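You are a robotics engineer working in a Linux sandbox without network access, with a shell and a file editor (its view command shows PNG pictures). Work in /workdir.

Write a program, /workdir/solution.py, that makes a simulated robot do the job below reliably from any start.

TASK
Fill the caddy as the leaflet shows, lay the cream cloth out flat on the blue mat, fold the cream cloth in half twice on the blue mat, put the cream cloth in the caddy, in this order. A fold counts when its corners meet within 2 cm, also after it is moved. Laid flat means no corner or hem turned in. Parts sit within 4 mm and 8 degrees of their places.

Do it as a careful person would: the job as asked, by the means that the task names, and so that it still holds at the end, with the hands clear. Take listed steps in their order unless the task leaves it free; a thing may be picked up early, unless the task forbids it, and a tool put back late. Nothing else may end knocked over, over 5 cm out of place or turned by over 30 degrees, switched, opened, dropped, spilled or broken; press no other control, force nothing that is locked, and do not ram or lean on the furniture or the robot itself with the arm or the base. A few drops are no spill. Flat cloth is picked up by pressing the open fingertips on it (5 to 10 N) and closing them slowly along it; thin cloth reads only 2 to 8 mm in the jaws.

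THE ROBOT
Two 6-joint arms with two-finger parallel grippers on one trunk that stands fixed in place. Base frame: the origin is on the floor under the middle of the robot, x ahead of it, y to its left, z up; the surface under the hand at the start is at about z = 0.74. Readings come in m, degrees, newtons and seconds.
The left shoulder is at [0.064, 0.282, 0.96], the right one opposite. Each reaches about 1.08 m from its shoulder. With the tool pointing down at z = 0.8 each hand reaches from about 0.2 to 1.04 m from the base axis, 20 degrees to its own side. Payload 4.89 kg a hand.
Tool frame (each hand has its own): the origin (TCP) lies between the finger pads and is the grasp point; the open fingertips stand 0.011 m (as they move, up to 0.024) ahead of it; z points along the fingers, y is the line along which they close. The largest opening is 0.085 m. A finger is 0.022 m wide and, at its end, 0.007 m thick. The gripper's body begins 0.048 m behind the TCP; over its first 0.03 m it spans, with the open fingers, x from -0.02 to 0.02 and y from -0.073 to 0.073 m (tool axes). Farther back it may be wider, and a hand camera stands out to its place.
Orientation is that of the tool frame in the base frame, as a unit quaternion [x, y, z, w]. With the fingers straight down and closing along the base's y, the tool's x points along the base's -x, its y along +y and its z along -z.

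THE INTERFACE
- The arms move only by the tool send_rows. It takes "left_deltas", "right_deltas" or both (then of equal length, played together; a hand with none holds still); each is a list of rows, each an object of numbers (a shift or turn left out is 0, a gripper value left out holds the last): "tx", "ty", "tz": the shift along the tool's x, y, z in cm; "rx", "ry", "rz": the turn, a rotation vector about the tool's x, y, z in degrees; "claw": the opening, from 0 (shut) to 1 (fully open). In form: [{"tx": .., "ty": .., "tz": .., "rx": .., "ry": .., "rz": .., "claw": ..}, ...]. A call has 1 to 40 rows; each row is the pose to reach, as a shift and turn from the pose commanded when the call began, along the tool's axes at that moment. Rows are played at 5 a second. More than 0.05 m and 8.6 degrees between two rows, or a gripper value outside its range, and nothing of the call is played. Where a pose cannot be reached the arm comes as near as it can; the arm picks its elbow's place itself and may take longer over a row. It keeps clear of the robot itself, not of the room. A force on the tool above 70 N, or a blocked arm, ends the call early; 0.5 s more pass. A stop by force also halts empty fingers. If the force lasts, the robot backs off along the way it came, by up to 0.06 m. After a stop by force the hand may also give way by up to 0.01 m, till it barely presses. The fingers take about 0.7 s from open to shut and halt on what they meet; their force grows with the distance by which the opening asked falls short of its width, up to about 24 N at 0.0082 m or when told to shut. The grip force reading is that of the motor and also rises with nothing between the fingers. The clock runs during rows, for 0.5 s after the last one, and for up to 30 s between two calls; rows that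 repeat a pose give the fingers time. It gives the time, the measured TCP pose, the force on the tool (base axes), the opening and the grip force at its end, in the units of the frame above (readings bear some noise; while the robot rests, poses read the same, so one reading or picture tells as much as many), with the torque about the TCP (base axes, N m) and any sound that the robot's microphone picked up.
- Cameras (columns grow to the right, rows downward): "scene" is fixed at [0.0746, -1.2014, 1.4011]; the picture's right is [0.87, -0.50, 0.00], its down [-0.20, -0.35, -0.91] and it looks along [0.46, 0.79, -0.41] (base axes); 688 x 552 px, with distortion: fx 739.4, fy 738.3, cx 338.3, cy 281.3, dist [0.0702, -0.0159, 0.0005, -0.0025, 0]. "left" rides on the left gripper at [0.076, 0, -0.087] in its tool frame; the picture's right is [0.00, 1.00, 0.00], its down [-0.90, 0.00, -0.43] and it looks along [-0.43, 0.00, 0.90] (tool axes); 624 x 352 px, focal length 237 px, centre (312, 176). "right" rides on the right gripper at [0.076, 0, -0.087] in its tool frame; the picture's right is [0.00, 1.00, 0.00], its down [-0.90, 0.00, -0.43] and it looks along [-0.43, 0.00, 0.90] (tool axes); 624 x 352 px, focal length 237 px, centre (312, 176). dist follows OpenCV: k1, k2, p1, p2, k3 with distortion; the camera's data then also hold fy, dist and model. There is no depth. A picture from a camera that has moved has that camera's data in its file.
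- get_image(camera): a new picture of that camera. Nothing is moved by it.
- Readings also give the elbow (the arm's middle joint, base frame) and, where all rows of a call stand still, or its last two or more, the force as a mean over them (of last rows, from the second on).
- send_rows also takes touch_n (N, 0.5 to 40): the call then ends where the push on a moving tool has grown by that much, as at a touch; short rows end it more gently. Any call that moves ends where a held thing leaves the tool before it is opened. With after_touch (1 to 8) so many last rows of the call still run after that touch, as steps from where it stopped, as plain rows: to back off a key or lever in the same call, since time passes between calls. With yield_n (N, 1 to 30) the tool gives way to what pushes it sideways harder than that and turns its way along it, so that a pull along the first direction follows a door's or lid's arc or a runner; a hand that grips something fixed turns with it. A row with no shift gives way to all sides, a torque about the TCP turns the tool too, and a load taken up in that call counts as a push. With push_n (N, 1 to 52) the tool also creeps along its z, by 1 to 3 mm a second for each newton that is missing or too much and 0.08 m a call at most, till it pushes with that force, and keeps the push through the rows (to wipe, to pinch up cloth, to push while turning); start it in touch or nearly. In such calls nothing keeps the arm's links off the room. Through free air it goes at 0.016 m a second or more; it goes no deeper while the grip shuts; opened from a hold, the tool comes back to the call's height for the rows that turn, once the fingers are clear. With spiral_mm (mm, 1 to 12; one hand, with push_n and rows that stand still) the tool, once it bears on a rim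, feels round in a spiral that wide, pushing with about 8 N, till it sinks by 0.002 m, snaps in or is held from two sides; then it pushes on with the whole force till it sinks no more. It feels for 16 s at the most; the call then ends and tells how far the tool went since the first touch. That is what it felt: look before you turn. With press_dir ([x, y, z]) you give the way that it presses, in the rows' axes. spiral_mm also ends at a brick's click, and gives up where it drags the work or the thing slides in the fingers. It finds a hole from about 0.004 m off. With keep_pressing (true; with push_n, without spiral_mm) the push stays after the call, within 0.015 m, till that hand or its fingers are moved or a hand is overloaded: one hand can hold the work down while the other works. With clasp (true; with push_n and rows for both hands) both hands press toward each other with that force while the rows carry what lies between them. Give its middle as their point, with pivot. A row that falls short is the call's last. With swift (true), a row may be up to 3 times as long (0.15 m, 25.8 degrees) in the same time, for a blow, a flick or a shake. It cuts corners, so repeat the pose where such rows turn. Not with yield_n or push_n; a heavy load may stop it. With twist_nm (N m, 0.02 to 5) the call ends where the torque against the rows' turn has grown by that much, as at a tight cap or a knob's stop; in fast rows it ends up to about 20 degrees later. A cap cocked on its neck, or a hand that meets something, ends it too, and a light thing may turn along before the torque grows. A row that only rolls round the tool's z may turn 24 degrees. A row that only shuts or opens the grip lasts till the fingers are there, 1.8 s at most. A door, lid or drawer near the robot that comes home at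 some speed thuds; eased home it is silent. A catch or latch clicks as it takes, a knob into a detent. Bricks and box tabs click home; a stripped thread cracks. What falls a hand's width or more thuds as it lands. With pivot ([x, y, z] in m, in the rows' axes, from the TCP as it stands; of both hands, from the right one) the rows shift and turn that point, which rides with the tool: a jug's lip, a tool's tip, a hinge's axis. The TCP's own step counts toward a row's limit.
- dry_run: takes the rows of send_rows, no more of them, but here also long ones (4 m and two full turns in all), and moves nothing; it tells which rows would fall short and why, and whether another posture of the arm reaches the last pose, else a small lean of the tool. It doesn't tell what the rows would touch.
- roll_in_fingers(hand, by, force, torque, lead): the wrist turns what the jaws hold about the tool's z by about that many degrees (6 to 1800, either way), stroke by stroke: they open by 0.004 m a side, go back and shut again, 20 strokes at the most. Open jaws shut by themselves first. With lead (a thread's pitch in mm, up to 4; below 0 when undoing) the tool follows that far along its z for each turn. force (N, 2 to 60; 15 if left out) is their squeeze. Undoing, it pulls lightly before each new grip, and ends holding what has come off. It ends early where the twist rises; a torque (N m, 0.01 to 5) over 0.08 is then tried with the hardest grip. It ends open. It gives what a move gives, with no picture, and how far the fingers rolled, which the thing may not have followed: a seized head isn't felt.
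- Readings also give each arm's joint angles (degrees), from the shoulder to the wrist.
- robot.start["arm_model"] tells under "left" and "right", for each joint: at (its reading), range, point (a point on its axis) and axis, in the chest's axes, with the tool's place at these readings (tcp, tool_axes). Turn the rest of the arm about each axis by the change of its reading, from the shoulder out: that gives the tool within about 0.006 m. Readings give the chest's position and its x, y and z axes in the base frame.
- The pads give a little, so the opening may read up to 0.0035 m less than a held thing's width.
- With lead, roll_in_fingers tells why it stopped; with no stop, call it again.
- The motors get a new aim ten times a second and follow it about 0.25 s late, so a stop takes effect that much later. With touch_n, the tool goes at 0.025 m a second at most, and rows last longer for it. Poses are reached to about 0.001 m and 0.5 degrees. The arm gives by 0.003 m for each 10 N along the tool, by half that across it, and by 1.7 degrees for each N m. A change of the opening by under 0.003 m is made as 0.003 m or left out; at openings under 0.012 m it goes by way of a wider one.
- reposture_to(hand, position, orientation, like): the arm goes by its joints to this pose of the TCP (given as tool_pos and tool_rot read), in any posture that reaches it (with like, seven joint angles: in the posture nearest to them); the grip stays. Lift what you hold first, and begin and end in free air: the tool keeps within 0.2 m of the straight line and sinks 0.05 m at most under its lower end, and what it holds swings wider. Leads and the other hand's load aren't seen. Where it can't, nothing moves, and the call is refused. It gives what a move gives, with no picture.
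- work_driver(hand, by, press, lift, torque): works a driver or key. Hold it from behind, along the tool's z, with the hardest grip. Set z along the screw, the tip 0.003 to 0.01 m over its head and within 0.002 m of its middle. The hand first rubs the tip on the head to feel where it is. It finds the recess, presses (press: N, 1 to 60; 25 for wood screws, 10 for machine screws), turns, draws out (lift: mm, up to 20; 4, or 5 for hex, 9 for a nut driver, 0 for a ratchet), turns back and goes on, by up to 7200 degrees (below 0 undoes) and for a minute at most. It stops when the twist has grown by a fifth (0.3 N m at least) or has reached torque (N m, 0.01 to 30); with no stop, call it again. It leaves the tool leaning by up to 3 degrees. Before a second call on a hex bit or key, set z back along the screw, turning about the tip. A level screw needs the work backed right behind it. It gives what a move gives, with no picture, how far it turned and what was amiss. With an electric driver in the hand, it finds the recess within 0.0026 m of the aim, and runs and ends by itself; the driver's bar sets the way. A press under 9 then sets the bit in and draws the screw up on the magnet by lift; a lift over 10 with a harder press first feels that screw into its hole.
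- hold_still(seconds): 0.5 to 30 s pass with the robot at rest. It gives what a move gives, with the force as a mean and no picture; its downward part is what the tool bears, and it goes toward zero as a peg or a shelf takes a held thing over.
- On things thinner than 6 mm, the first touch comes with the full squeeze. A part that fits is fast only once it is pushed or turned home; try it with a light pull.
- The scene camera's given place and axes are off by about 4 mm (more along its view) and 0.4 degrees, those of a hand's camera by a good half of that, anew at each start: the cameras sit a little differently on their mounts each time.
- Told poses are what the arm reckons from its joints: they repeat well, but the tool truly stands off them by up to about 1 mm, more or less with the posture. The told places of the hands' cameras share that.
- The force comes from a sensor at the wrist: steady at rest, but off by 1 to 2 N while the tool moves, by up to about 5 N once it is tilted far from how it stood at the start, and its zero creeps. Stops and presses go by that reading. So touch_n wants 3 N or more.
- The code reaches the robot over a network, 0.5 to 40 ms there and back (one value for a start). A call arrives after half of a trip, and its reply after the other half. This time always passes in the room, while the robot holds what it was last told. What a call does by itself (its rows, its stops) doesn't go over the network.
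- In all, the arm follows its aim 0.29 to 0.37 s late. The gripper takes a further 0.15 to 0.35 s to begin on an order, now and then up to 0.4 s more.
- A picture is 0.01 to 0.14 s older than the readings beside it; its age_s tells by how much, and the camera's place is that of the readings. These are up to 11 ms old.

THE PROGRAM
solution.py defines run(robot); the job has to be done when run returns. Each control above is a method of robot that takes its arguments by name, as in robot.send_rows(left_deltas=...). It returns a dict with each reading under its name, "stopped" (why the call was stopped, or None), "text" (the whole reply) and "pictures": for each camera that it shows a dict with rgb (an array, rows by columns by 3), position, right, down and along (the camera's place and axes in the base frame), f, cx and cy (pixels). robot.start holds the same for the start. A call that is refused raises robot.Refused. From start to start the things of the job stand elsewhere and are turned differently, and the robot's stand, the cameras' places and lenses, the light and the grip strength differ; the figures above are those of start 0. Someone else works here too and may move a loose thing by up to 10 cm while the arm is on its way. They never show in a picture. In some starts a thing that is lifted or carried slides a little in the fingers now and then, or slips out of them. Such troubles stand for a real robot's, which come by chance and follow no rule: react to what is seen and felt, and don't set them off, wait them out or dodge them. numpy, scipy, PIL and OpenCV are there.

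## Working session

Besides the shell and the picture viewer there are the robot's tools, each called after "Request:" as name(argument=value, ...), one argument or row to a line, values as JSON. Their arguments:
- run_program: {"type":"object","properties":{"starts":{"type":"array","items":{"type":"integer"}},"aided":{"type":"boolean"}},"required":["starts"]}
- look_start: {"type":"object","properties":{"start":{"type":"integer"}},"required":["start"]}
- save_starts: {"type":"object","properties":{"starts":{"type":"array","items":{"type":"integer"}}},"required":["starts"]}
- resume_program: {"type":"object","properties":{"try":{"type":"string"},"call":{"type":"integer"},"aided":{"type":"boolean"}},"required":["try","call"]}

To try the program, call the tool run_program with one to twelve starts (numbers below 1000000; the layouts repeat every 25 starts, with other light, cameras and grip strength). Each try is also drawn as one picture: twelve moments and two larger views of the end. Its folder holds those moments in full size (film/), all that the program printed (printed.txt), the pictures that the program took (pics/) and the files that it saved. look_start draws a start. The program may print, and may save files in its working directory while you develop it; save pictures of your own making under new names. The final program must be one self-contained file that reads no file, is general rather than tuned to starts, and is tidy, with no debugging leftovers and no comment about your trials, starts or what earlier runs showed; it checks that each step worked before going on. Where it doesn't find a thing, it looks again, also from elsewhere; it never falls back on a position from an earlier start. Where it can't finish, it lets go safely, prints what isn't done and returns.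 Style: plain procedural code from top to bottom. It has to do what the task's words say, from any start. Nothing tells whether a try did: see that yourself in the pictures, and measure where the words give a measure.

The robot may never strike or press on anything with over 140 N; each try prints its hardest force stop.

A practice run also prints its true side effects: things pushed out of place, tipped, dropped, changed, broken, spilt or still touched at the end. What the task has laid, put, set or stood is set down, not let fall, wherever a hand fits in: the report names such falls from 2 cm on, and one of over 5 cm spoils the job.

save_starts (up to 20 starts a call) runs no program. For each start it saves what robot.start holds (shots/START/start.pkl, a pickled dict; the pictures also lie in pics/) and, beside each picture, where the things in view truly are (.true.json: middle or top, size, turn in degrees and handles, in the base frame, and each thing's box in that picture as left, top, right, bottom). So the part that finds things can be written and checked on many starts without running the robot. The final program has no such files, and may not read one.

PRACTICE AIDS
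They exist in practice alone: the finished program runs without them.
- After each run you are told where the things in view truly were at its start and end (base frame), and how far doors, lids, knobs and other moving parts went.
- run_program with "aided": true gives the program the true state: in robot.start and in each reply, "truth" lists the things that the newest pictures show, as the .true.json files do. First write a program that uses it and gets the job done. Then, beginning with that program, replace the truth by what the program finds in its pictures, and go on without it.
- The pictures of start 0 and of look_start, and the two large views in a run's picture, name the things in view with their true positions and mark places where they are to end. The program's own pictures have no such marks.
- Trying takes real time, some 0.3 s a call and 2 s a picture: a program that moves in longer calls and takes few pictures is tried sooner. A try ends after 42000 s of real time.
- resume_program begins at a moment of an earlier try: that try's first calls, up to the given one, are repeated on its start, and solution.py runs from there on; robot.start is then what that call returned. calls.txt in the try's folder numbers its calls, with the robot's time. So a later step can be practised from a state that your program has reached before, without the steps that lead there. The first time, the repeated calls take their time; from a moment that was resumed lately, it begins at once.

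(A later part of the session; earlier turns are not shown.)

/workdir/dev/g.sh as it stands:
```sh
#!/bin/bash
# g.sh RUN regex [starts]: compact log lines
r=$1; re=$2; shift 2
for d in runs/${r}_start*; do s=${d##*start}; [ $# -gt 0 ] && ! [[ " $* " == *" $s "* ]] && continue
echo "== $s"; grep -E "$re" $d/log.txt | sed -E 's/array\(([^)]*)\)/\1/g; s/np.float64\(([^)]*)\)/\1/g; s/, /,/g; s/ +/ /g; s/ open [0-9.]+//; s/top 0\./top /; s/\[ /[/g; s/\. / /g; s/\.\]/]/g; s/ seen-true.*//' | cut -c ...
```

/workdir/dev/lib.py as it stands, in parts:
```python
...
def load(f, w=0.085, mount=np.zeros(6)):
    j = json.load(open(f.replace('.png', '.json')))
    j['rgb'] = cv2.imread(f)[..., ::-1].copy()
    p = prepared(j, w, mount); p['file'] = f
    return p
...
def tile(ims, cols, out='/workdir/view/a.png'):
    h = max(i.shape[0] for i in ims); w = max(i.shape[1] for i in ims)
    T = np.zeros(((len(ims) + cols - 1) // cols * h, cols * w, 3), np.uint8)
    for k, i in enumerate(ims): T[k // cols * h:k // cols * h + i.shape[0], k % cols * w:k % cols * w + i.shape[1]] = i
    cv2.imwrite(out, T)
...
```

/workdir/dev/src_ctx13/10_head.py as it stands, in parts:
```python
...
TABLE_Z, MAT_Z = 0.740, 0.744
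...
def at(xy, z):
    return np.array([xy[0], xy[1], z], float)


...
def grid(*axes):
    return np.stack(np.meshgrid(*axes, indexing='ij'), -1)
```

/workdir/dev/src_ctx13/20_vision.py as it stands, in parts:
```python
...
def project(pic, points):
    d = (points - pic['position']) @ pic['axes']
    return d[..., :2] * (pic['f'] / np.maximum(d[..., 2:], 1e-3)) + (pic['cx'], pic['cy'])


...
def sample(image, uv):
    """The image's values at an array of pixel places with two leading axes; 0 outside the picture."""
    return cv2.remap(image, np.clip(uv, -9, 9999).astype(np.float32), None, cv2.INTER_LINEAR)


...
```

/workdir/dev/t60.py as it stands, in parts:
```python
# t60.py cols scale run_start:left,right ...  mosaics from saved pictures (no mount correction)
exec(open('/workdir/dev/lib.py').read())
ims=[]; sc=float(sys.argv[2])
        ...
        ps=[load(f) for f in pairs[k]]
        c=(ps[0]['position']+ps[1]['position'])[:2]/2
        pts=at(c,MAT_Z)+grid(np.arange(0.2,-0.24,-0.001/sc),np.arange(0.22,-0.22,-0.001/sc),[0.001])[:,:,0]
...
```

View /workdir/view/a.png

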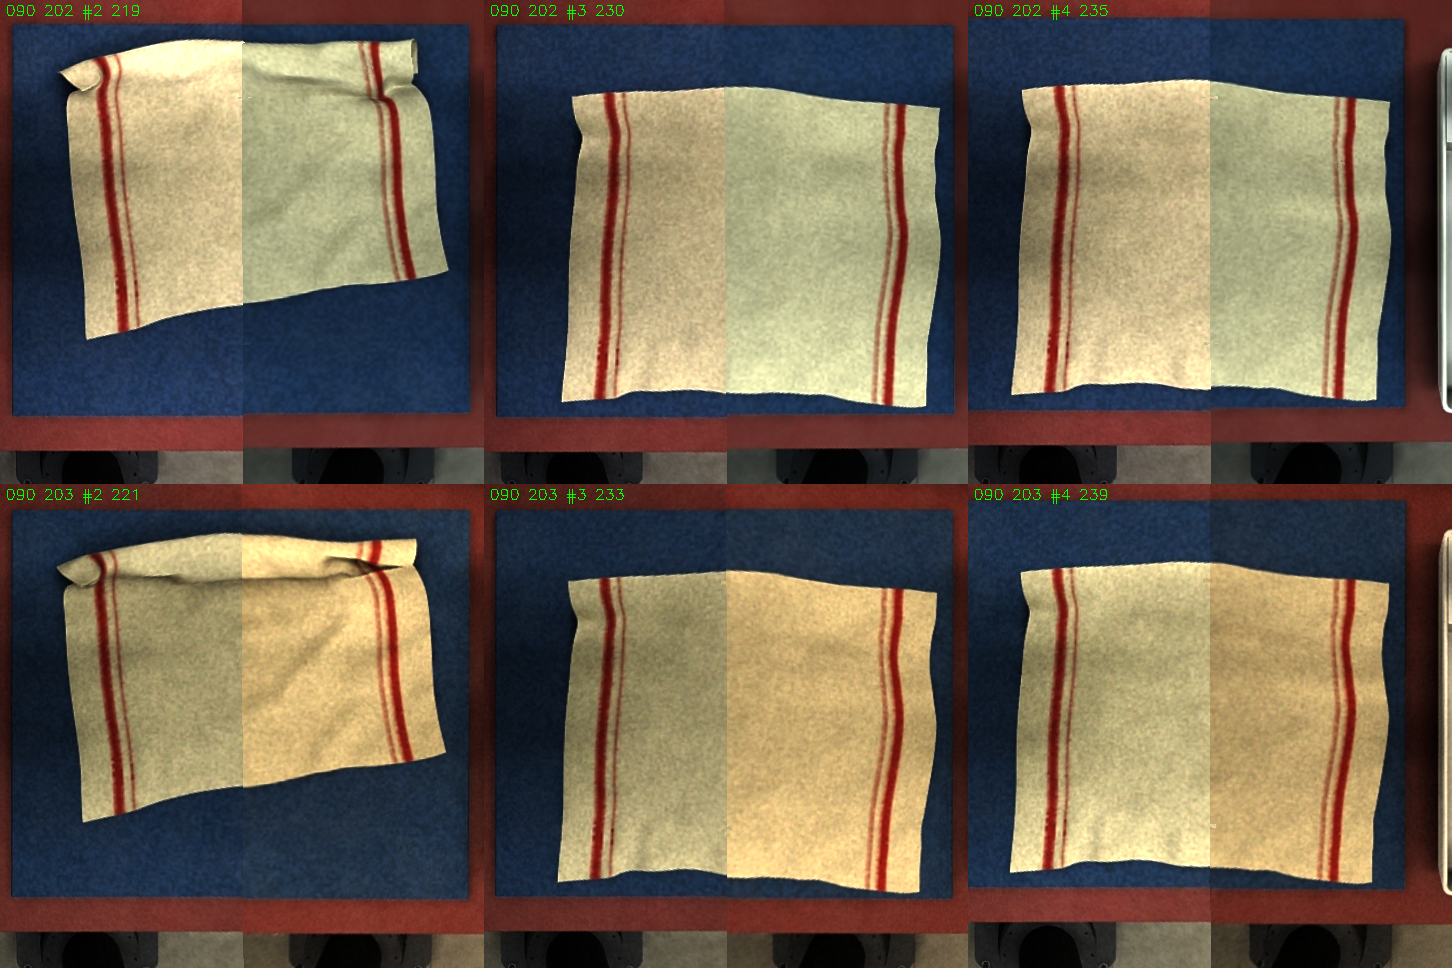

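```bash
cd /workdir && python3 dev/t60.py 3 1.1 090_start211:2,3,4 090_start206:2,3,4 090_start200:2,3,4
```

```text
(no output)
```

View /workdir/view/a.png

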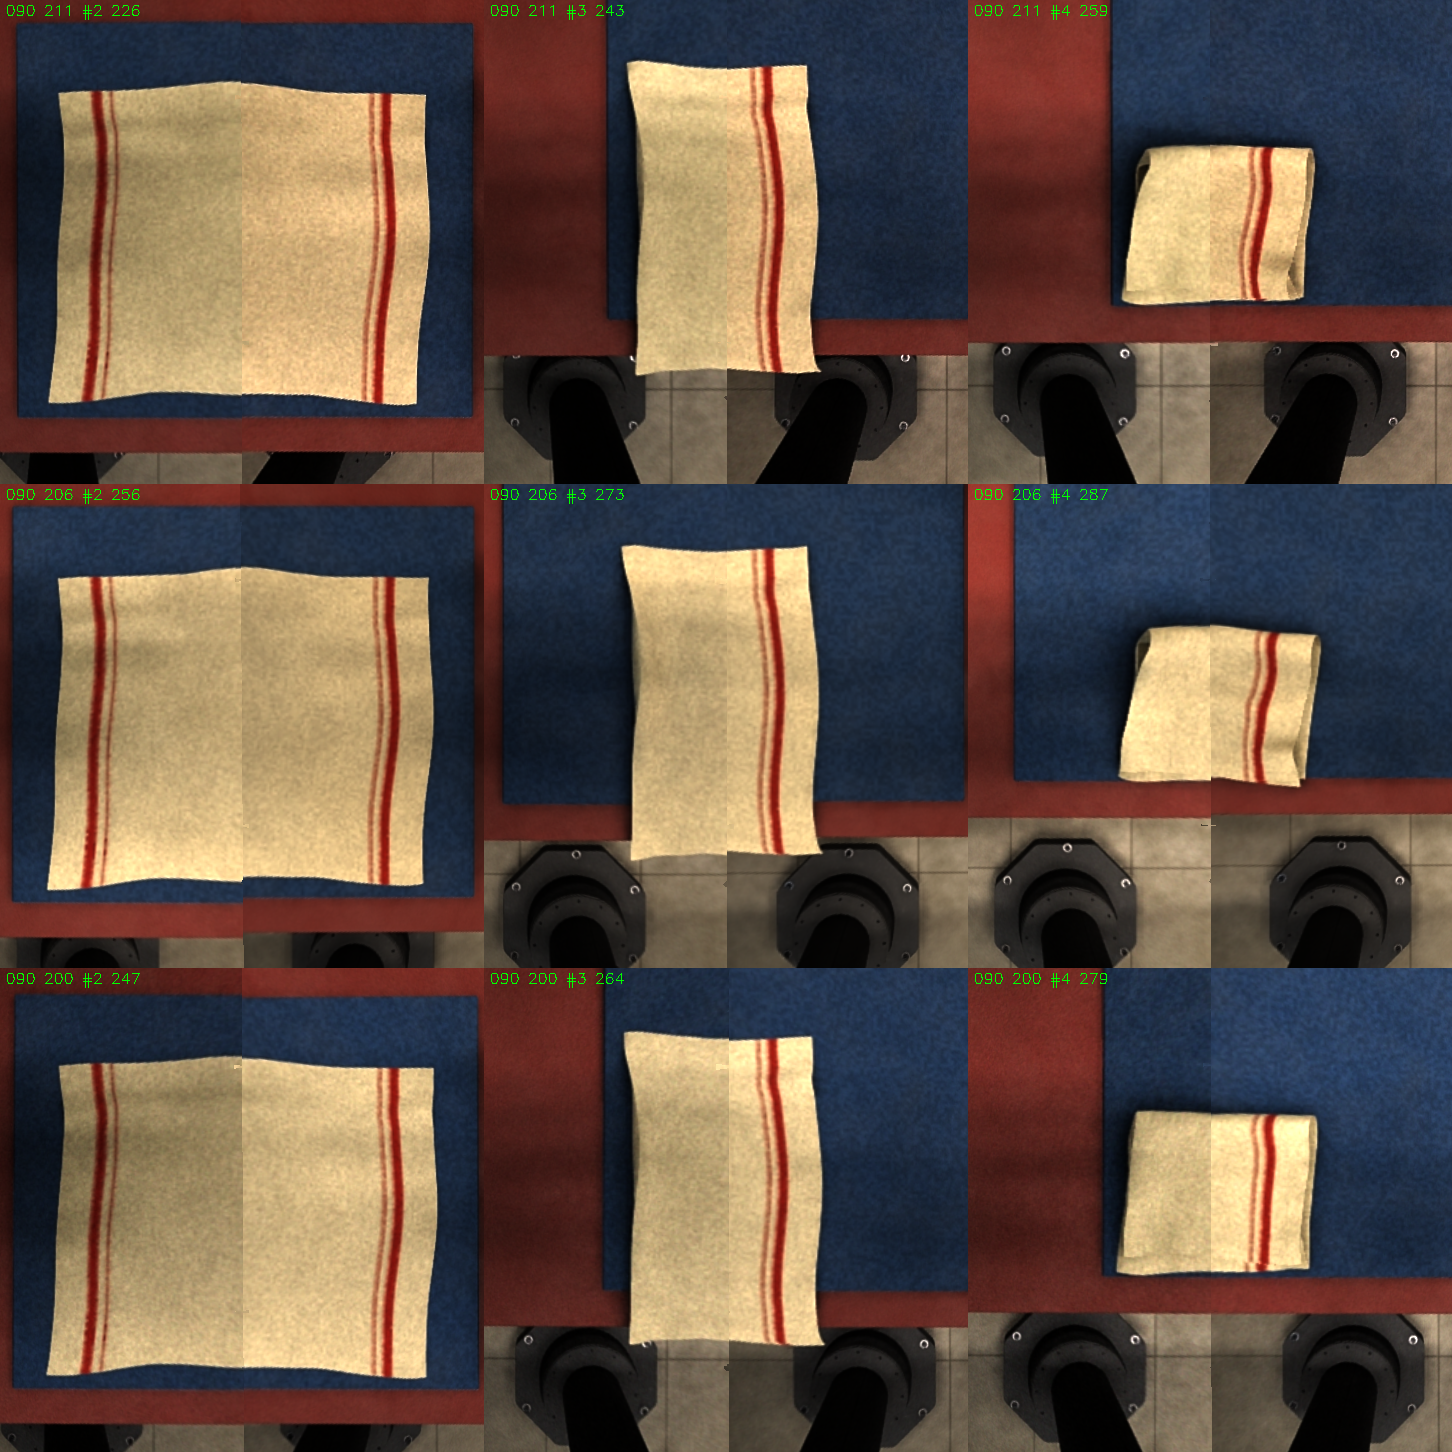

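```bash
cd /workdir && cat > dev/t61.py <<'E'
# t61.py cols run starts...: last right pictures (edge look, bin look), top-down crops
exec(open('/workdir/dev/lib.py').read())
ims=[]; sc=2.0
for s in sys.argv[3:]:
    d=f'{sys.argv[2]}_start{s}'
    fs=sorted(glob.glob(f'/workdir/runs/{d}/pics/*_right.png'))
    for f,off in ((fs[-2],(0.04,0.03)),(fs[-1],(0.05,0))):
        p=load(f)
        c=p['position'][:2]+off
        pts=at(c,MAT_Z)+grid(np.arange(0.11,-0.11,-0.001/sc),np.arange(0.12,-0.12,-0.001/sc),[0.003])[:,:,0]
        im=sample(p['rgb'],project(p,pts))
        top=np.percentile(im,97); im=np.clip(im/top,0,1.1)**2*225
        ims.append(np.uint8(np.clip(im[...,::-1],0,255)).copy()); cv2.putText(ims[-1],f'{d[:3]} {d[9:]} {os.path.basename(f)[:3]}',(5,15),0,.5,(0,255,0))
tile(ims,int(sys.argv[1]))
E
python3 dev/t61.py 4 090 211 206 201 200 205 207
```

```text
(no output)
```

View /workdir/view/a.png

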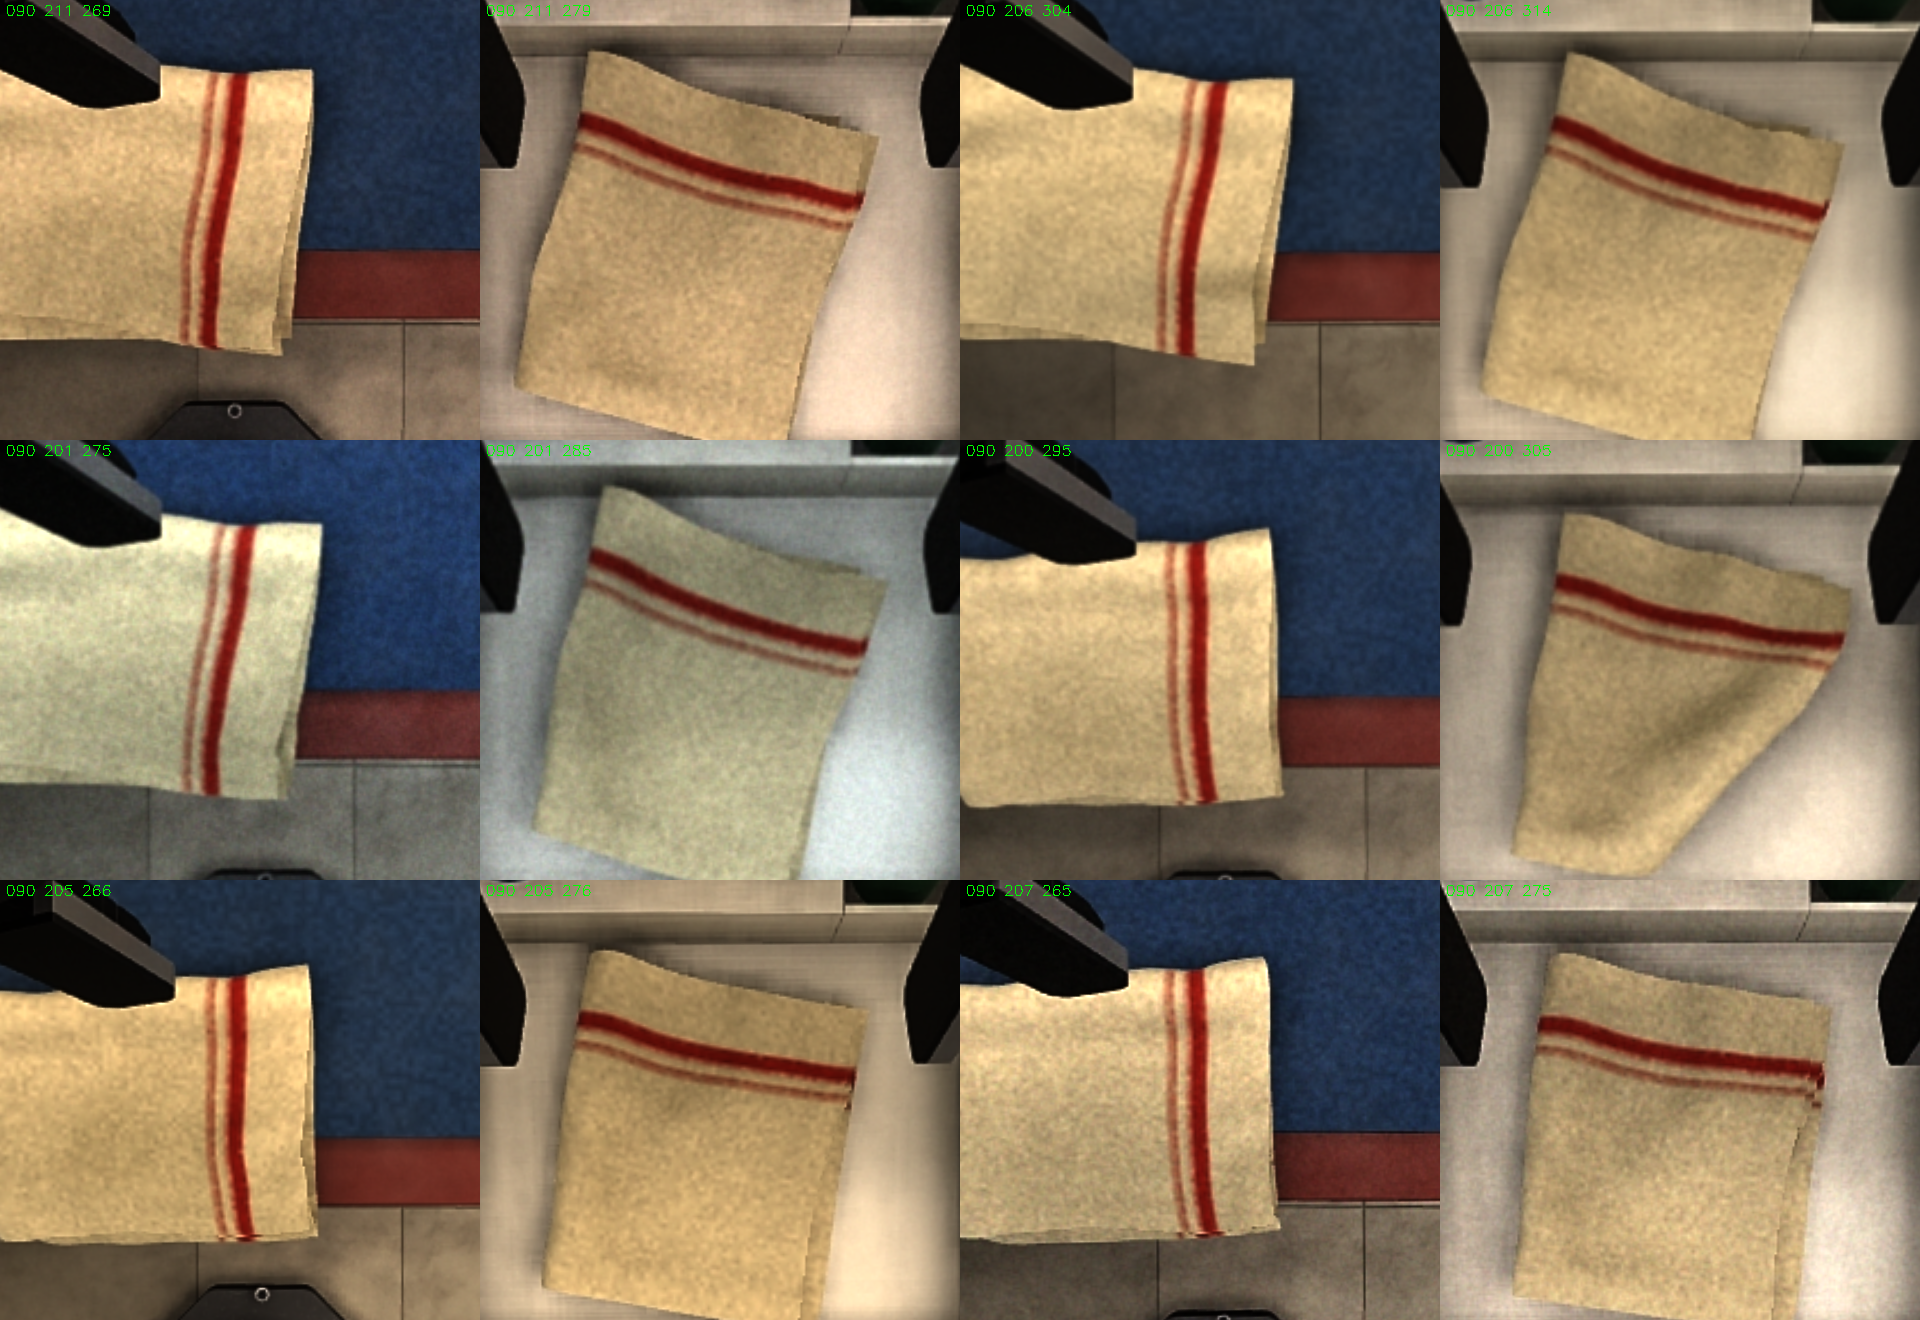

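```bash
cd /workdir && cat > dev/t62.py <<'E'
# t62.py cols run [starts]: bin pictures
exec(open('/workdir/dev/lib.py').read())
ims=[]; sc=1.4
ds=[f'/workdir/runs/{sys.argv[2]}_start{s}' for s in sys.argv[3:]] or sorted(glob.glob(f'/workdir/runs/{sys.argv[2]}_start*'),key=lambda d:int(d.split('start')[-1]))
for d in ds:
    f=sorted(glob.glob(f'{d}/pics/*_right.png'))[-1]
    p=load(f)
    c=p['position'][:2]+(0.03,0)
    pts=at(c,MAT_Z)+grid(np.arange(0.12,-0.11,-0.001/sc),np.arange(0.125,-0.125,-0.001/sc),[0.003])[:,:,0]
    im=sample(p['rgb'],project(p,pts))
    top=np.percentile(im,97); im=np.clip(im/top,0,1.1)**2*225
    ims.append(np.uint8(np.clip(im[...,::-1],0,255)).copy()); cv2.putText(ims[-1],os.path.basename(d),(5,15),0,.5,(0,255,0))
tile(ims,int(sys.argv[1]))
E
python3 dev/t62.py 4 090; W=150 bash dev/g.sh 088 'SPREAD|placed|  end ' 2>/dev/null | head -120
```

```text
== 1
 137.1 end [-0.1832 -0.062 ] at [-155,-70,35] [[27,-5,33],[-28,7,-34],[-24,10,-33],[25,-10,34]] top 815 SPREAD 88
 139.6 placed at [-173,-62,11] [[9,3,10],[-10,-1,-10],[-5,1,-9],[8,-2,10]] top 773 SPREAD 28
 146.3 cloth 0.02312 at [-181,-62,5] [[2,3,5],[-2,-1,-4],[1,1,-3],[-1,-2,0]] top 772 SPREAD 11
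 159.3 pushed 0.0525 [0.7 -1.1 -1 ] at [-223,-59,-2] [[1,2,2],[1,-2,-1],[3,1,0],[-4,-1,-1]] top 78 SPREAD 6
 165.4 overhang 0.011 at [-222,-59,-2] [[0,2,2],[0,-2,-1],[2,1,0],[-3,-1,0]] top 774 SPREAD 5
 174.4 pushed 0.062 [0.8 -1.1 -1.3] at [-233,-60,-6] [[-1,2,4],[1,-2,-2],[3,1,0],[-3,-2,-1]] top 781 SPREAD 7
 180.5 overhang 0.02 at [-232,-60,-6] [[0,2,3],[1,-2,-2],[2,1,0],[-3,-2,-1]] top 775 SPREAD 6
 193.0 scooped at [-227,-58,21] [[-1,2,2],[1,-2,-3],[3,1,-3],[-3,-1,4]] top 775 SPREAD 9
 196.8 turned [-0.0908 0.268 0.012 ] at [-73,-122,32] [[-3,1,2],[2,-1,-3],[-1,3,-3],[0,-3,4]] top 78 SPREAD 9
 202.9 laid 0.0032 at [24,-429,31] [[-3,1,3],[2,-1,-4],[-1,2,-3],[0,-2,5]] top 78 SPREAD 9
 209.1 END at [23,-445,3] [[-2,1,2],[3,2,-1],[-1,3,0],[-1,-5,0]] top 776 SPREAD 8
== 17
 139.4 end [-0.1812 -0.114 ] at [-154,-120,35] [[24,-4,33],[-26,5,-34],[-21,8,-33],[23,-9,35]] top 814 SPREAD 86
 141.7 placed at [-170,-113,11] [[8,3,9],[-10,-2,-10],[-5,2,-9],[7,-2,10]] top 773 SPREAD 27
 148.4 cloth 0.0232 at [-180,-112,4] [[0,5,5],[0,-4,-3],[2,1,-2],[-2,-2,-1]] top 773 SPREAD 11
 161.7 pushed 0.0545 [-0.3 0.5 0.2] at [-228,-108,-3] [[-2,5,3],[3,-4,-1],[4,0,1],[-4,0,-2]] top 783 SPREAD 11
 167.8 overhang 0.017 at [-227,-108,-3] [[-2,5,4],[2,-4,-1],[4,0,1],[-5,0,-2]] top 775 SPREAD 11
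 176.9 pushed 0.058 [-0.2 -0.1 0.7] at [-232,-108,-7] [[-3,5,5],[4,-5,-3],[4,-1,1],[-4,1,-2]] top 784 SPREAD 14
 183.0 overhang 0.021 at [-232,-109,-6] [[-3,5,5],[4,-4,-3],[4,0,1],[-4,0,-3]] top 775 SPREAD 14
 195.6 scooped at [-228,-106,22] [[-3,4,5],[5,-6,-6],[5,-1,-5],[-7,2,7]] top 775 SPREAD 18
 199.5 turned [-0.0889 0.2133 0.0305] at [-77,-175,51] [[-6,0,5],[7,1,-6],[3,4,-6],[-4,-5,8]] top 803 SPREAD 19
 204.7 laid 0.0031 at [18,-426,32] [[-6,-2,5],[6,4,-7],[2,4,-6],[-2,-6,8]] top 784 SPREAD 19
 211.2 END at [16,-442,2] [[-5,-2,1],[6,5,0],[1,6,1],[-3,-9,0]] top 777 SPREAD 17
== 19
 143.4 end [-0.1735 -0.067 ] at [-152,-70,35] [[23,-4,34],[-22,3,-33],[-22,10,-33],[22,-10,34]] top 815 SPREAD 83
 145.8 placed at [-165,-65,12] [[10,2,10],[-9,-2,-10],[-8,5,-10],[9,-4,10]] top 778 SPREAD 28
 152.8 cloth 0.02422 at [-172,-65,4] [[5,1,3],[-2,-2,-2],[-4,5,-2],[2,-4,3]] top 778 SPREAD 12
 166.4 pushed 0.0635 [-0.4 1.6 0.4] at [-219,-60,0] [[3,1,3],[0,-2,-3],[-3,5,-2],[0,-3,2]] top 779 SPREAD 9
 172.6 overhang 0.007 at [-219,-60,0] [[3,1,3],[0,-2,-3],[-3,5,-2],[0,-3,2]] top 775 SPREAD 9
 182.2 pushed 0.077 [0 1 0.5] at [-236,-59,-8] [[2,1,4],[0,-2,-1],[-2,5,-3],[0,-3,0]] top 78 SPREAD 9
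 188.5 overhang 0.023 at [-236,-59,-7] [[3,1,4],[-1,-2,-2],[-3,5,-3],[1,-3,0]] top 775 SPREAD 9
 201.3 scooped at [-230,-56,23] [[0,1,2],[2,-3,-3],[0,4,0],[-2,-3,3]] top 775 SPREAD 8
 205.2 turned [-0.0899 0.2648 0.0133] at [-76,-126,37] [[-1,1,1],[3,0,-4],[-4,1,-1],[1,-2,3]] top 784 SPREAD 8
 211.3 laid 0.0033 at [20,-429,35] [[-2,1,1],[3,1,-4],[-4,0,-1],[2,-1,2]] top 781 SPREAD 8
 217.7 END at [19,-446,3] [[-1,2,2],[4,3,0],[-5,0,-1],[1,-4,0]] top 778 SPREAD 10
== 20
 177.6 end [-0.1715 -0.13 ] at [-150,-136,35] [[21,-4,33],[-21,4,-34],[-21,10,-33],[20,-9,33]] top 815 SPREAD 80
 180.0 placed at [-161,-129,11] [[10,3,10],[-10,-3,-10],[-10,3,-9],[10,-2,9]] top 768 SPREAD 29
 186.7 cloth 0.02458 at [-168,-128,4] [[6,2,3],[-2,-4,-3],[-4,3,-2],[2,-3,1]] top 763 SPREAD 12
 200.1 pushed 0.066 [-0.6 0.9 0.8] at [-232,-125,-5] [[4,2,3],[0,-4,-2],[-3,3,-2],[0,-2,0]] top 77 SPREAD 9
 206.2 overhang 0.02 at [-232,-125,-5] [[4,2,3],[0,-4,-2],[-3,3,-2],[0,-2,0]] top 762 SPREAD 9
 219.0 scooped at [-225,-124,19] [[1,2,0],[0,-4,-1],[-1,3,1],[-1,-2,2]] top 765 SPREAD 7
 222.7 turned [-0.0894 0.1996 0.0386] at [-73,-189,57] [[-2,3,0],[4,-2,-2],[-3,0,1],[2,-1,1]] top 802 SPREAD 8
 227.8 laid 0.0033 at [22,-426,28] [[-3,2,0],[4,-1,-3],[-2,0,2],[2,0,2]] top 774 SPREAD 8
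 234.0 END at [17,-443,3] [[-2,4,2],[5,1,-1],[-3,-3,-1],[1,-3,0]] top 768 SPREAD 9
== 22
 183.3 end [-0.1667 0.028 ] at [-150,26,36] [[20,-5,34],[-17,1,-35],[-20,12,-34],[18,-9,36]] top 816 SPREAD 82
 185.4 placed at [-159,32,12] [[11,2,10],[-8,-5,-11],[-11,6,-10],[9,-4,11]] top 777 SPREAD 31
 192.2 cloth 0.02461 at [-168,30,4] [[5,1,3],[1,-4,-3],[-7,7,-2],[2,-5,0]] top 778 SPREAD 15
 205.6 pushed 0.0685 [0 0.1 0.5] at [-233,48,-5] [[3,-1,3],[3,-4,-1],[-5,8,-2],[-1,-4,0]] top 783 SPREAD 14
 211.8 overhang 0.022 at [-233,48,-5] [[3,-1,4],[2,-4,-1],[-5,8,-2],[-1,-4,0]] top 777 SPREAD 14
 224.6 scooped at [-227,51,23] [[1,-1,0],[3,-5,-5],[-3,9,2],[-2,-4,3]] top 777 SPREAD 17
 228.4 turned [-0.0896 0.3689 0.0071] at [-77,-19,28] [[0,0,1],[5,3,-8],[-9,0,4],[2,-3,3]] top 776 SPREAD 19
 235.8 laid 0.0032 at [20,-426,32] [[-1,0,1],[4,3,-7],[-8,-3,4],[3,-2,3]] top 78 SPREAD 17
 242.1 END at [17,-444,3] [[2,5,1],[5,7,-1],[-9,-5,-1],[1,-5,-1]] top 778 SPREAD 18
== 26
 136.8 end [-0.1689 -0.068 ] at [-150,-71,35] [[21,-6,33],[-19,2,-34],[-23,13,-33],[20,-10,33]] top 816 SPREAD 82
 139.1 placed at [-160,-65,11] [[10,-1,10],[-9,-3,-10],[-12,7,-9],[10,-5,10]] top 778 SPREAD 31
 146.7 cloth 0.02439 at [-169,-65,3] [[4,-1,2],[0,-3,-2],[-5,7,-1],[2,-4,-1]] top 778 SPREAD 13
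 160.2 pushed 0.067 [-1 -0.8 0.8] at [-221,-59,-2] [[3,-1,1],[2,-3,-1],[-4,7,-1],[-1,-4,-1]] top 778 SPREAD 11
 166.3 overhang 0.009 at [-220,-59,-2] [[2,-1,1],[1,-3,-1],[-4,7,-1],[0,-4,-1]] top 774 SPREAD 12
 176.9 pushed 0.0785 [-1.1 -1.5 0.8] at [-234,-61,-7] [[2,-1,3],[2,-4,-1],[-3,8,-2],[0,-4,1]] top 779 SPREAD 12
 183.1 overhang 0.022 at [-234,-61,-7] [[3,0,4],[2,-3,-1],[-4,7,-2],[-1,-4,1]] top 775 SPREAD 12
 190.1 squared at [-233,-61,-7] [[3,-1,4],[1,-3,-1],[-4,8,-2],[1,-4,1]] top 775 SPREAD 13
 202.0 scooped at [-228,-59,21] [[2,-1,1],[2,-3,-4],[-2,8,1],[-2,-4,3]] top 775 SPREAD 12
 205.8 turned [-0.0898 0.2638 0.0151] at [-74,-126,37] [[0,1,0],[4,0,-4],[-8,1,1],[3,-2,2]] top 783 SPREAD 13
 211.9 laid 0.0035 at [21,-429,31] [[0,2,0],[4,1,-4],[-8,-1,1],[4,-1,3]] top 778 SPREAD 13
 218.2 END at [18,-444,3] [[0,3,1],[5,3,-1],[-8,-2,0],[4,-4,-1]] top 778 SPREAD 14
== 28
 198.3 end [-0.1743 -0.032 ] at [-153,-34,35] [[23,-3,33],[-21,0,-34],[-23,11,-33],[22,-8,34]] top 814 SPREAD 84
 200.6 placed at [-164,-30,12] [[9,2,9],[-8,-4,-11],[-8,6,-10],[7,-3,10]] top 774 SPREAD 28
 207.6 cloth 0.02367 at [-174,-29,3] [[2,3,2],[1,-5,-2],[-3,6,-1],[0,-3,1]] top 775 SPREAD 12
 220.7 pushed 0.0625 [1.3 0 -1.2] at [-223,-15,-2] [[0,3,2],[3,-6,-1],[-1,5,-1],[-1,-3,0]] top 784 SPREAD 12
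 226.8 overhang 0.009 at [-223,-16,-1] [[1,3,2],[3,-5,-2],[-1,6,-1],[-1,-2,0]] top 777 SPREAD 12
 236.1 pushed 0.074 [1.6 -0.5 -0.7] at [-238,-8,-9] [[-1,3,3],[3,-6,0],[-1,6,0],[-2,-2,-1]] top 784 SPREAD 12
 242.2 overhang 0.021 at [-237,-8,-7] [[0,3,4],[2,-6,-1],[-1,6,-1],[-1,-2,-1]] top 778 SPREAD 12
 249.1 squared at [-236,-8,-7] [[0,3,3],[3,-6,-1],[-1,6,-1],[-1,-2,-1]] top 776 SPREAD 13
 259.1 scooped at [-229,-5,24] [[-1,2,3],[4,-6,-6],[-1,5,0],[-3,-3,3]] top 776 SPREAD 13
 262.8 turned [-0.0905 0.3063 0.0089] at [-85,-82,32] [[-3,1,3],[7,1,-5],[-6,2,0],[1,-3,4]] top 78 SPREAD 14
 269.5 laid 0.0033 at [12,-430,32] [[-4,0,3],[7,3,-6],[-6,0,0],[2,-2,4]] top 78 SPREAD 15
 275.7 END at [9,-446,3] [[-2,2,1],[8,5,-1],[-6,-1,-1],[1,-5,-1]] top 772 SPREAD 15
== 3
 237.7 end [-0.1743 -0.03 ] at [-151,-37,34] [[21,-4,33],[-21,5,-33],[-21,8,-32],[21,-8,33]] top 813 SPREAD 80
 240.0 placed at [-164,-29,12] [[10,3,12],[-9,-3,-11],[-9,0,-10],[9,-2,11]] top 769 SPREAD 30
 247.2 cloth 0.02382 at [-172,-29,3] [[2,5,3],[-1,-3,-2],[-3,-1,-1],[2,-1,0]] top 766 SPREAD 10
== 34
 142.8 end [-0.1761 0.026 ] at [-153,23,35] [[23,-4,33],[-24,3,-34],[-22,9,-33],[22,-8,34]] top 814 SPREAD 84
 145.1 placed at [-165,28,12] [[8,1,10],[-12,-2,-11],[-4,6,-10],[7,-4,9]] top 777 SPREAD 29
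 152.1 cloth 0.0237 at [-174,28,3] [[3,1,2],[-3,-2,-2],[-1,5,-1],[0,-3,0]] top 777 SPREAD 8
 165.4 pushed 0.06 [0.4 0.3 -1.7] at [-220,31,-2] [[1,1,2],[-1,-3,-1],[0,5,0],[-2,-3,1]] top 781 SPREAD 8
 171.6 overhang 0.007 at [-220,31,-1] [[1,1,2],[-1,-3,-2],[0,5,-1],[-2,-3,0]] top 776 SPREAD 8
 181.1 pushed 0.0735 [-0.3 0 -1.8] at [-234,31,-10] [[0,0,3],[0,-3,-2],[1,5,-1],[-1,-3,-1]] top 781 SPREAD 8
 187.3 overhang 0.02 at [-234,31,-10] [[0,0,5],[0,-3,-2],[1,5,-1],[-1,-3,-1]] top 776 SPREAD 8
 194.4 squared at [-234,30,-9] [[1,1,4],[0,-3,-3],[1,5,-1],[-1,-3,-1]] top 776 SPREAD 8
 206.1 scooped at [-227,33,22] [[0,0,1],[0,-3,-3],[1,5,-2],[-3,-3,3]] top 776 SPREAD 10
 209.9 turned [-0.0907 0.3549 0.009 ] at [-75,-36,31] [[-1,1,1],[4,-1,-3],[-4,3,-2],[1,-3,3]] top 778 SPREAD 9
 217.2 laid 0.0036 at [25,-428,32] [[-2,1,1],[4,0,-3],[-4,2,-2],[2,-1,3]] top 78 SPREAD 8
 223.9 END at [21,-446,3] [[1,4,2],[4,1,-1],[-4,0,-1],[1,-5,0]] top 779 SPREAD 9
== 42
 139.8 end [-0.1765 -0.114 ] at [-153,-118,36] [[23,-6,33],[-23,3,-35],[-23,15,-31],[22,-10,33]] top 815 SPREAD 83
 142.2 placed at [-166,-112,12] [[10,-1,9],[-10,-4,-11],[-10,8,-9],[9,-4,9]] top 78 SPREAD 29
 149.2 cloth 0.02331 at [-176,-110,5] [[3,0,6],[0,-5,-4],[-1,8,-3],[-1,-3,1]] top 781 SPREAD 13
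 162.8 pushed 0.0605 [-0.2 2.6 -0.7] at [-229,-108,-1] [[0,1,4],[2,-6,-3],[0,8,-2],[-2,-3,-1]] top 782 SPREAD 13
 169.1 overhang 0.016 at [-229,-108,-1] [[1,1,4],[2,-6,-3],[0,8,-2],[-2,-3,-1]] top 78 SPREAD 13
 178.5 pushed 0.065 [-0.1 2.8 -0.2] at [-233,-108,-5] [[0,1,6],[2,-6,-3],[0,8,-1],[-2,-3,-1]] top 781 SPREAD 13
 184.8 overhang 0.02 at [-233,-108,-5] [[0,1,6],[2,-6,-3],[0,8,-1],[-2,-3,0]] top 78 SPREAD 13
 192.0 squared at [-232,-108,-6] [[0,1,5],[3,-6,-3],[0,8,-1],[-2,-3,-1]] top 78 SPREAD 13
 202.5 scooped at [-226,-105,21] [[-2,0,3],[3,-6,-4],[1,7,-2],[-3,-2,3]] top 78 SPREAD 13
 206.3 turned [-0.0907 0.2154 0.0296] at [-77,-173,50] [[-1,0,3],[7,0,-5],[-6,3,-2],[0,-2,3]] top 797 SPREAD 14
 211.7 laid 0.0032 at [21,-428,31] [[-1,1,4],[6,-2,-7],[-6,2,-1],[1,-1,4]] top 781 SPREAD 14
 218.1 END at [18,-444,3] [[-1,-1,1],[7,4,-1],[-6,2,-1],[0,-5,-1]] top 781 SPREAD 13
== 44
== 45
 138.6 end [-0.1702 -0.137 ] at [-151,-136,35] [[21,-3,32],[-19,-2,-33],[-23,10,-33],[20,-7,33]] top 813 SPREAD 81
 140.6 placed at [-161,-134,12] [[11,0,10],[-9,-4,-10],[-12,7,-10],[10,-4,10]] top 774 SPREAD 32
 147.6 cloth 0.02471 at [-167,-134,5] [[7,1,4],[-3,-4,-3],[-7,8,-3],[4,-4,0]] top 768 SPREAD 17
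 160.9 pushed 0.0665 [1.3 -0.1 0.5] at [-232,-128,-5] [[5,0,3],[-1,-5,-1],[-5,7,-3],[2,-4,1]] top 774 SPREAD 14
 166.9 overhang 0.023 at [-231,-128,-5] [[5,0,4],[-2,-5,-1],[-6,7,-3],[1,-4,1]] top 766 SPREAD 15
 173.8 squared at [-231,-128,-5] [[5,0,4],[-1,-5,-1],[-5,7,-4],[1,-4,1]] top 765 SPREAD 15
```

View /workdir/view/a.png

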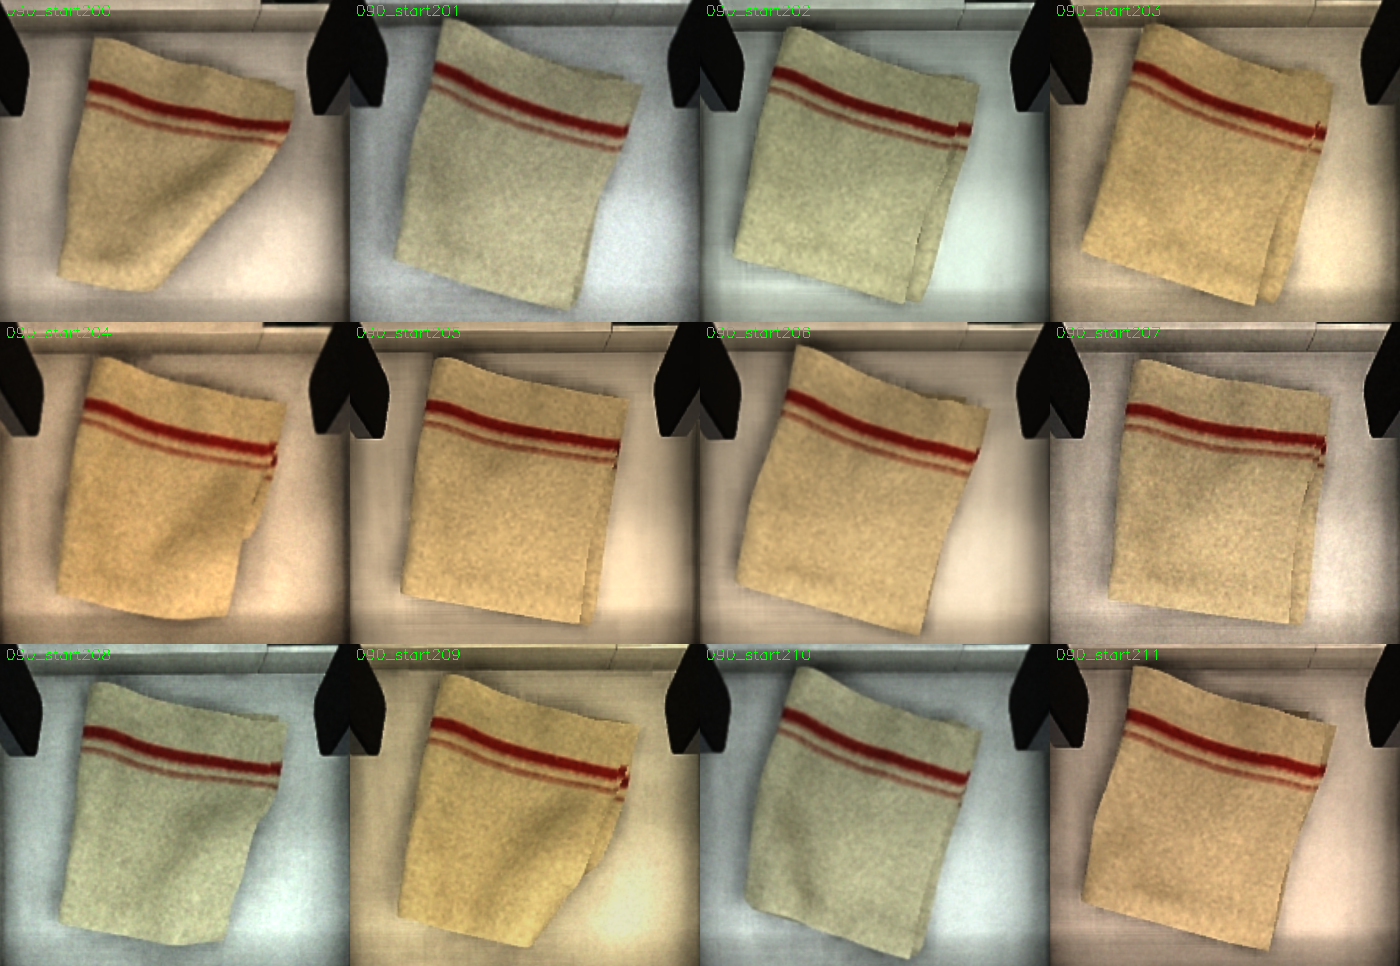

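```bash
cd /workdir && for r in 086 087 088; do echo RUN $r; for d in runs/${r}_start*; do grep -E "B-T" $d/log.txt | sed -E 's/^ *[0-9.]+ +([a-z]+).*B-T near/\1/; s/seen.*//; s/[ .]+/ /g' | tr '\n' '|' | cut -c1-230; echo " <${d##*start}"; done; done
```

```text
RUN 086
 <3
RUN 087
 <3
RUN 088
hang [-10 9 -5 ] far [-1 4 ]|laid [-7 -3 -8 ] far [-7 1 ]|cloth [-6 -3 -8 ] far [-7 1 ] |scooped [-2 -5 1 ] far [-7 1 ]|hang [-1 -5 3 ] far [-1 3 ]|
 <1
hang [-11 3 -4 ] far [-7 11 ]|laid [-7 -3 -8 ] far [-8 -1 ]|cloth [-7 -3 -8 ] far [-8 -1 ] |scooped [-2 -6 1 ] far [-8 -1 ]|hang [ 0 -6 3 ] far [-18 3 ]|
 <17
hang [-11 9 -4 ] far [-4 0 ]|laid [-6 -3 -8 ] far [-8 1 ]|cloth [-4 -3 -9 ] far [-8 1 ] |scooped [-1 -6 -1 ] far [-8 1 ]|hang [ 0 -6 1 ] far [0 6 ]|
 <19
hang [-10 8 -4 ] far [-9 0 ]|laid [-7 -3 -7 ] far [-7 1 ]|cloth [-6 -3 -8 ] far [-7 1 ] |scooped [-1 -5 -1 ] far [-7 1 ]|hang [-1 -5 1 ] far [1 4 ]|
 <20
hang [-10 9 -4 ] far [-4 2 ]|laid [-8 -3 -7 ] far [-8 1 ]|cloth [-8 -3 -7 ] far [-8 1 ] |scooped [-2 -5 1 ] far [-8 1 ]|hang [ 0 -4 3 ] far [-3 5 ]|
 <22
hang [-9 9 -4 ] far [-5 2 ]|laid [-6 -3 -7 ] far [-7 3 ]|cloth [-6 -3 -7 ] far [-7 3 ] |scooped [ 0 -3 0 ] far [-7 3 ]|hang [-1 -4 1 ] far [-2 7 ]|
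 <26
hang [-7 16 -6 ] far [2 1 ]|laid [ -4 -3 -10 ] far [-4 2 ]|cloth [ -3 -4 -11 ] far [-4 2 ] |scooped [-1 -5 0 ] far [-4 2 ]|hang [-1 -5 3 ] far [-3 6 ]|
 <28
hang [-8 14 -5 ] far [-1 1 ]|laid [ -2 -3 -10 ] far [-3 2 ]|cloth [ -1 -3 -10 ] far [-3 3 ] |scooped [-1 -5 0 ] far [-3 3 ]|hang [-1 -4 2 ] far [-4 5 ]|
 <3
hang [-10 8 -4 ] far [-4 4 ]|laid [-6 -3 -7 ] far [-7 1 ]|cloth [-6 -3 -7 ] far [-8 1 ] |scooped [-1 -5 0 ] far [-7 1 ]|hang [ 0 -4 2 ] far [-3 4 ]|
 <34
hang [-10 7 -5 ] far [-6 12 ]|laid [-6 -3 -6 ] far [-8 4 ]|cloth [-6 -3 -7 ] far [-7 5 ] |scooped [ 0 -4 0 ] far [-7 5 ]|hang [-1 -4 1 ] far [-7 6 ]|
 <42
 <44
hang [-8 12 -4 ] far [-6 -1 ]|laid [-7 -3 -7 ] far [-7 1 ]|cloth [-8 -3 -7 ] far [-7 1 ] |scooped [-1 -4 0 ] far [-7 1 ]|hang [-1 -4 3 ] far [0 5 ]|
 <45
```

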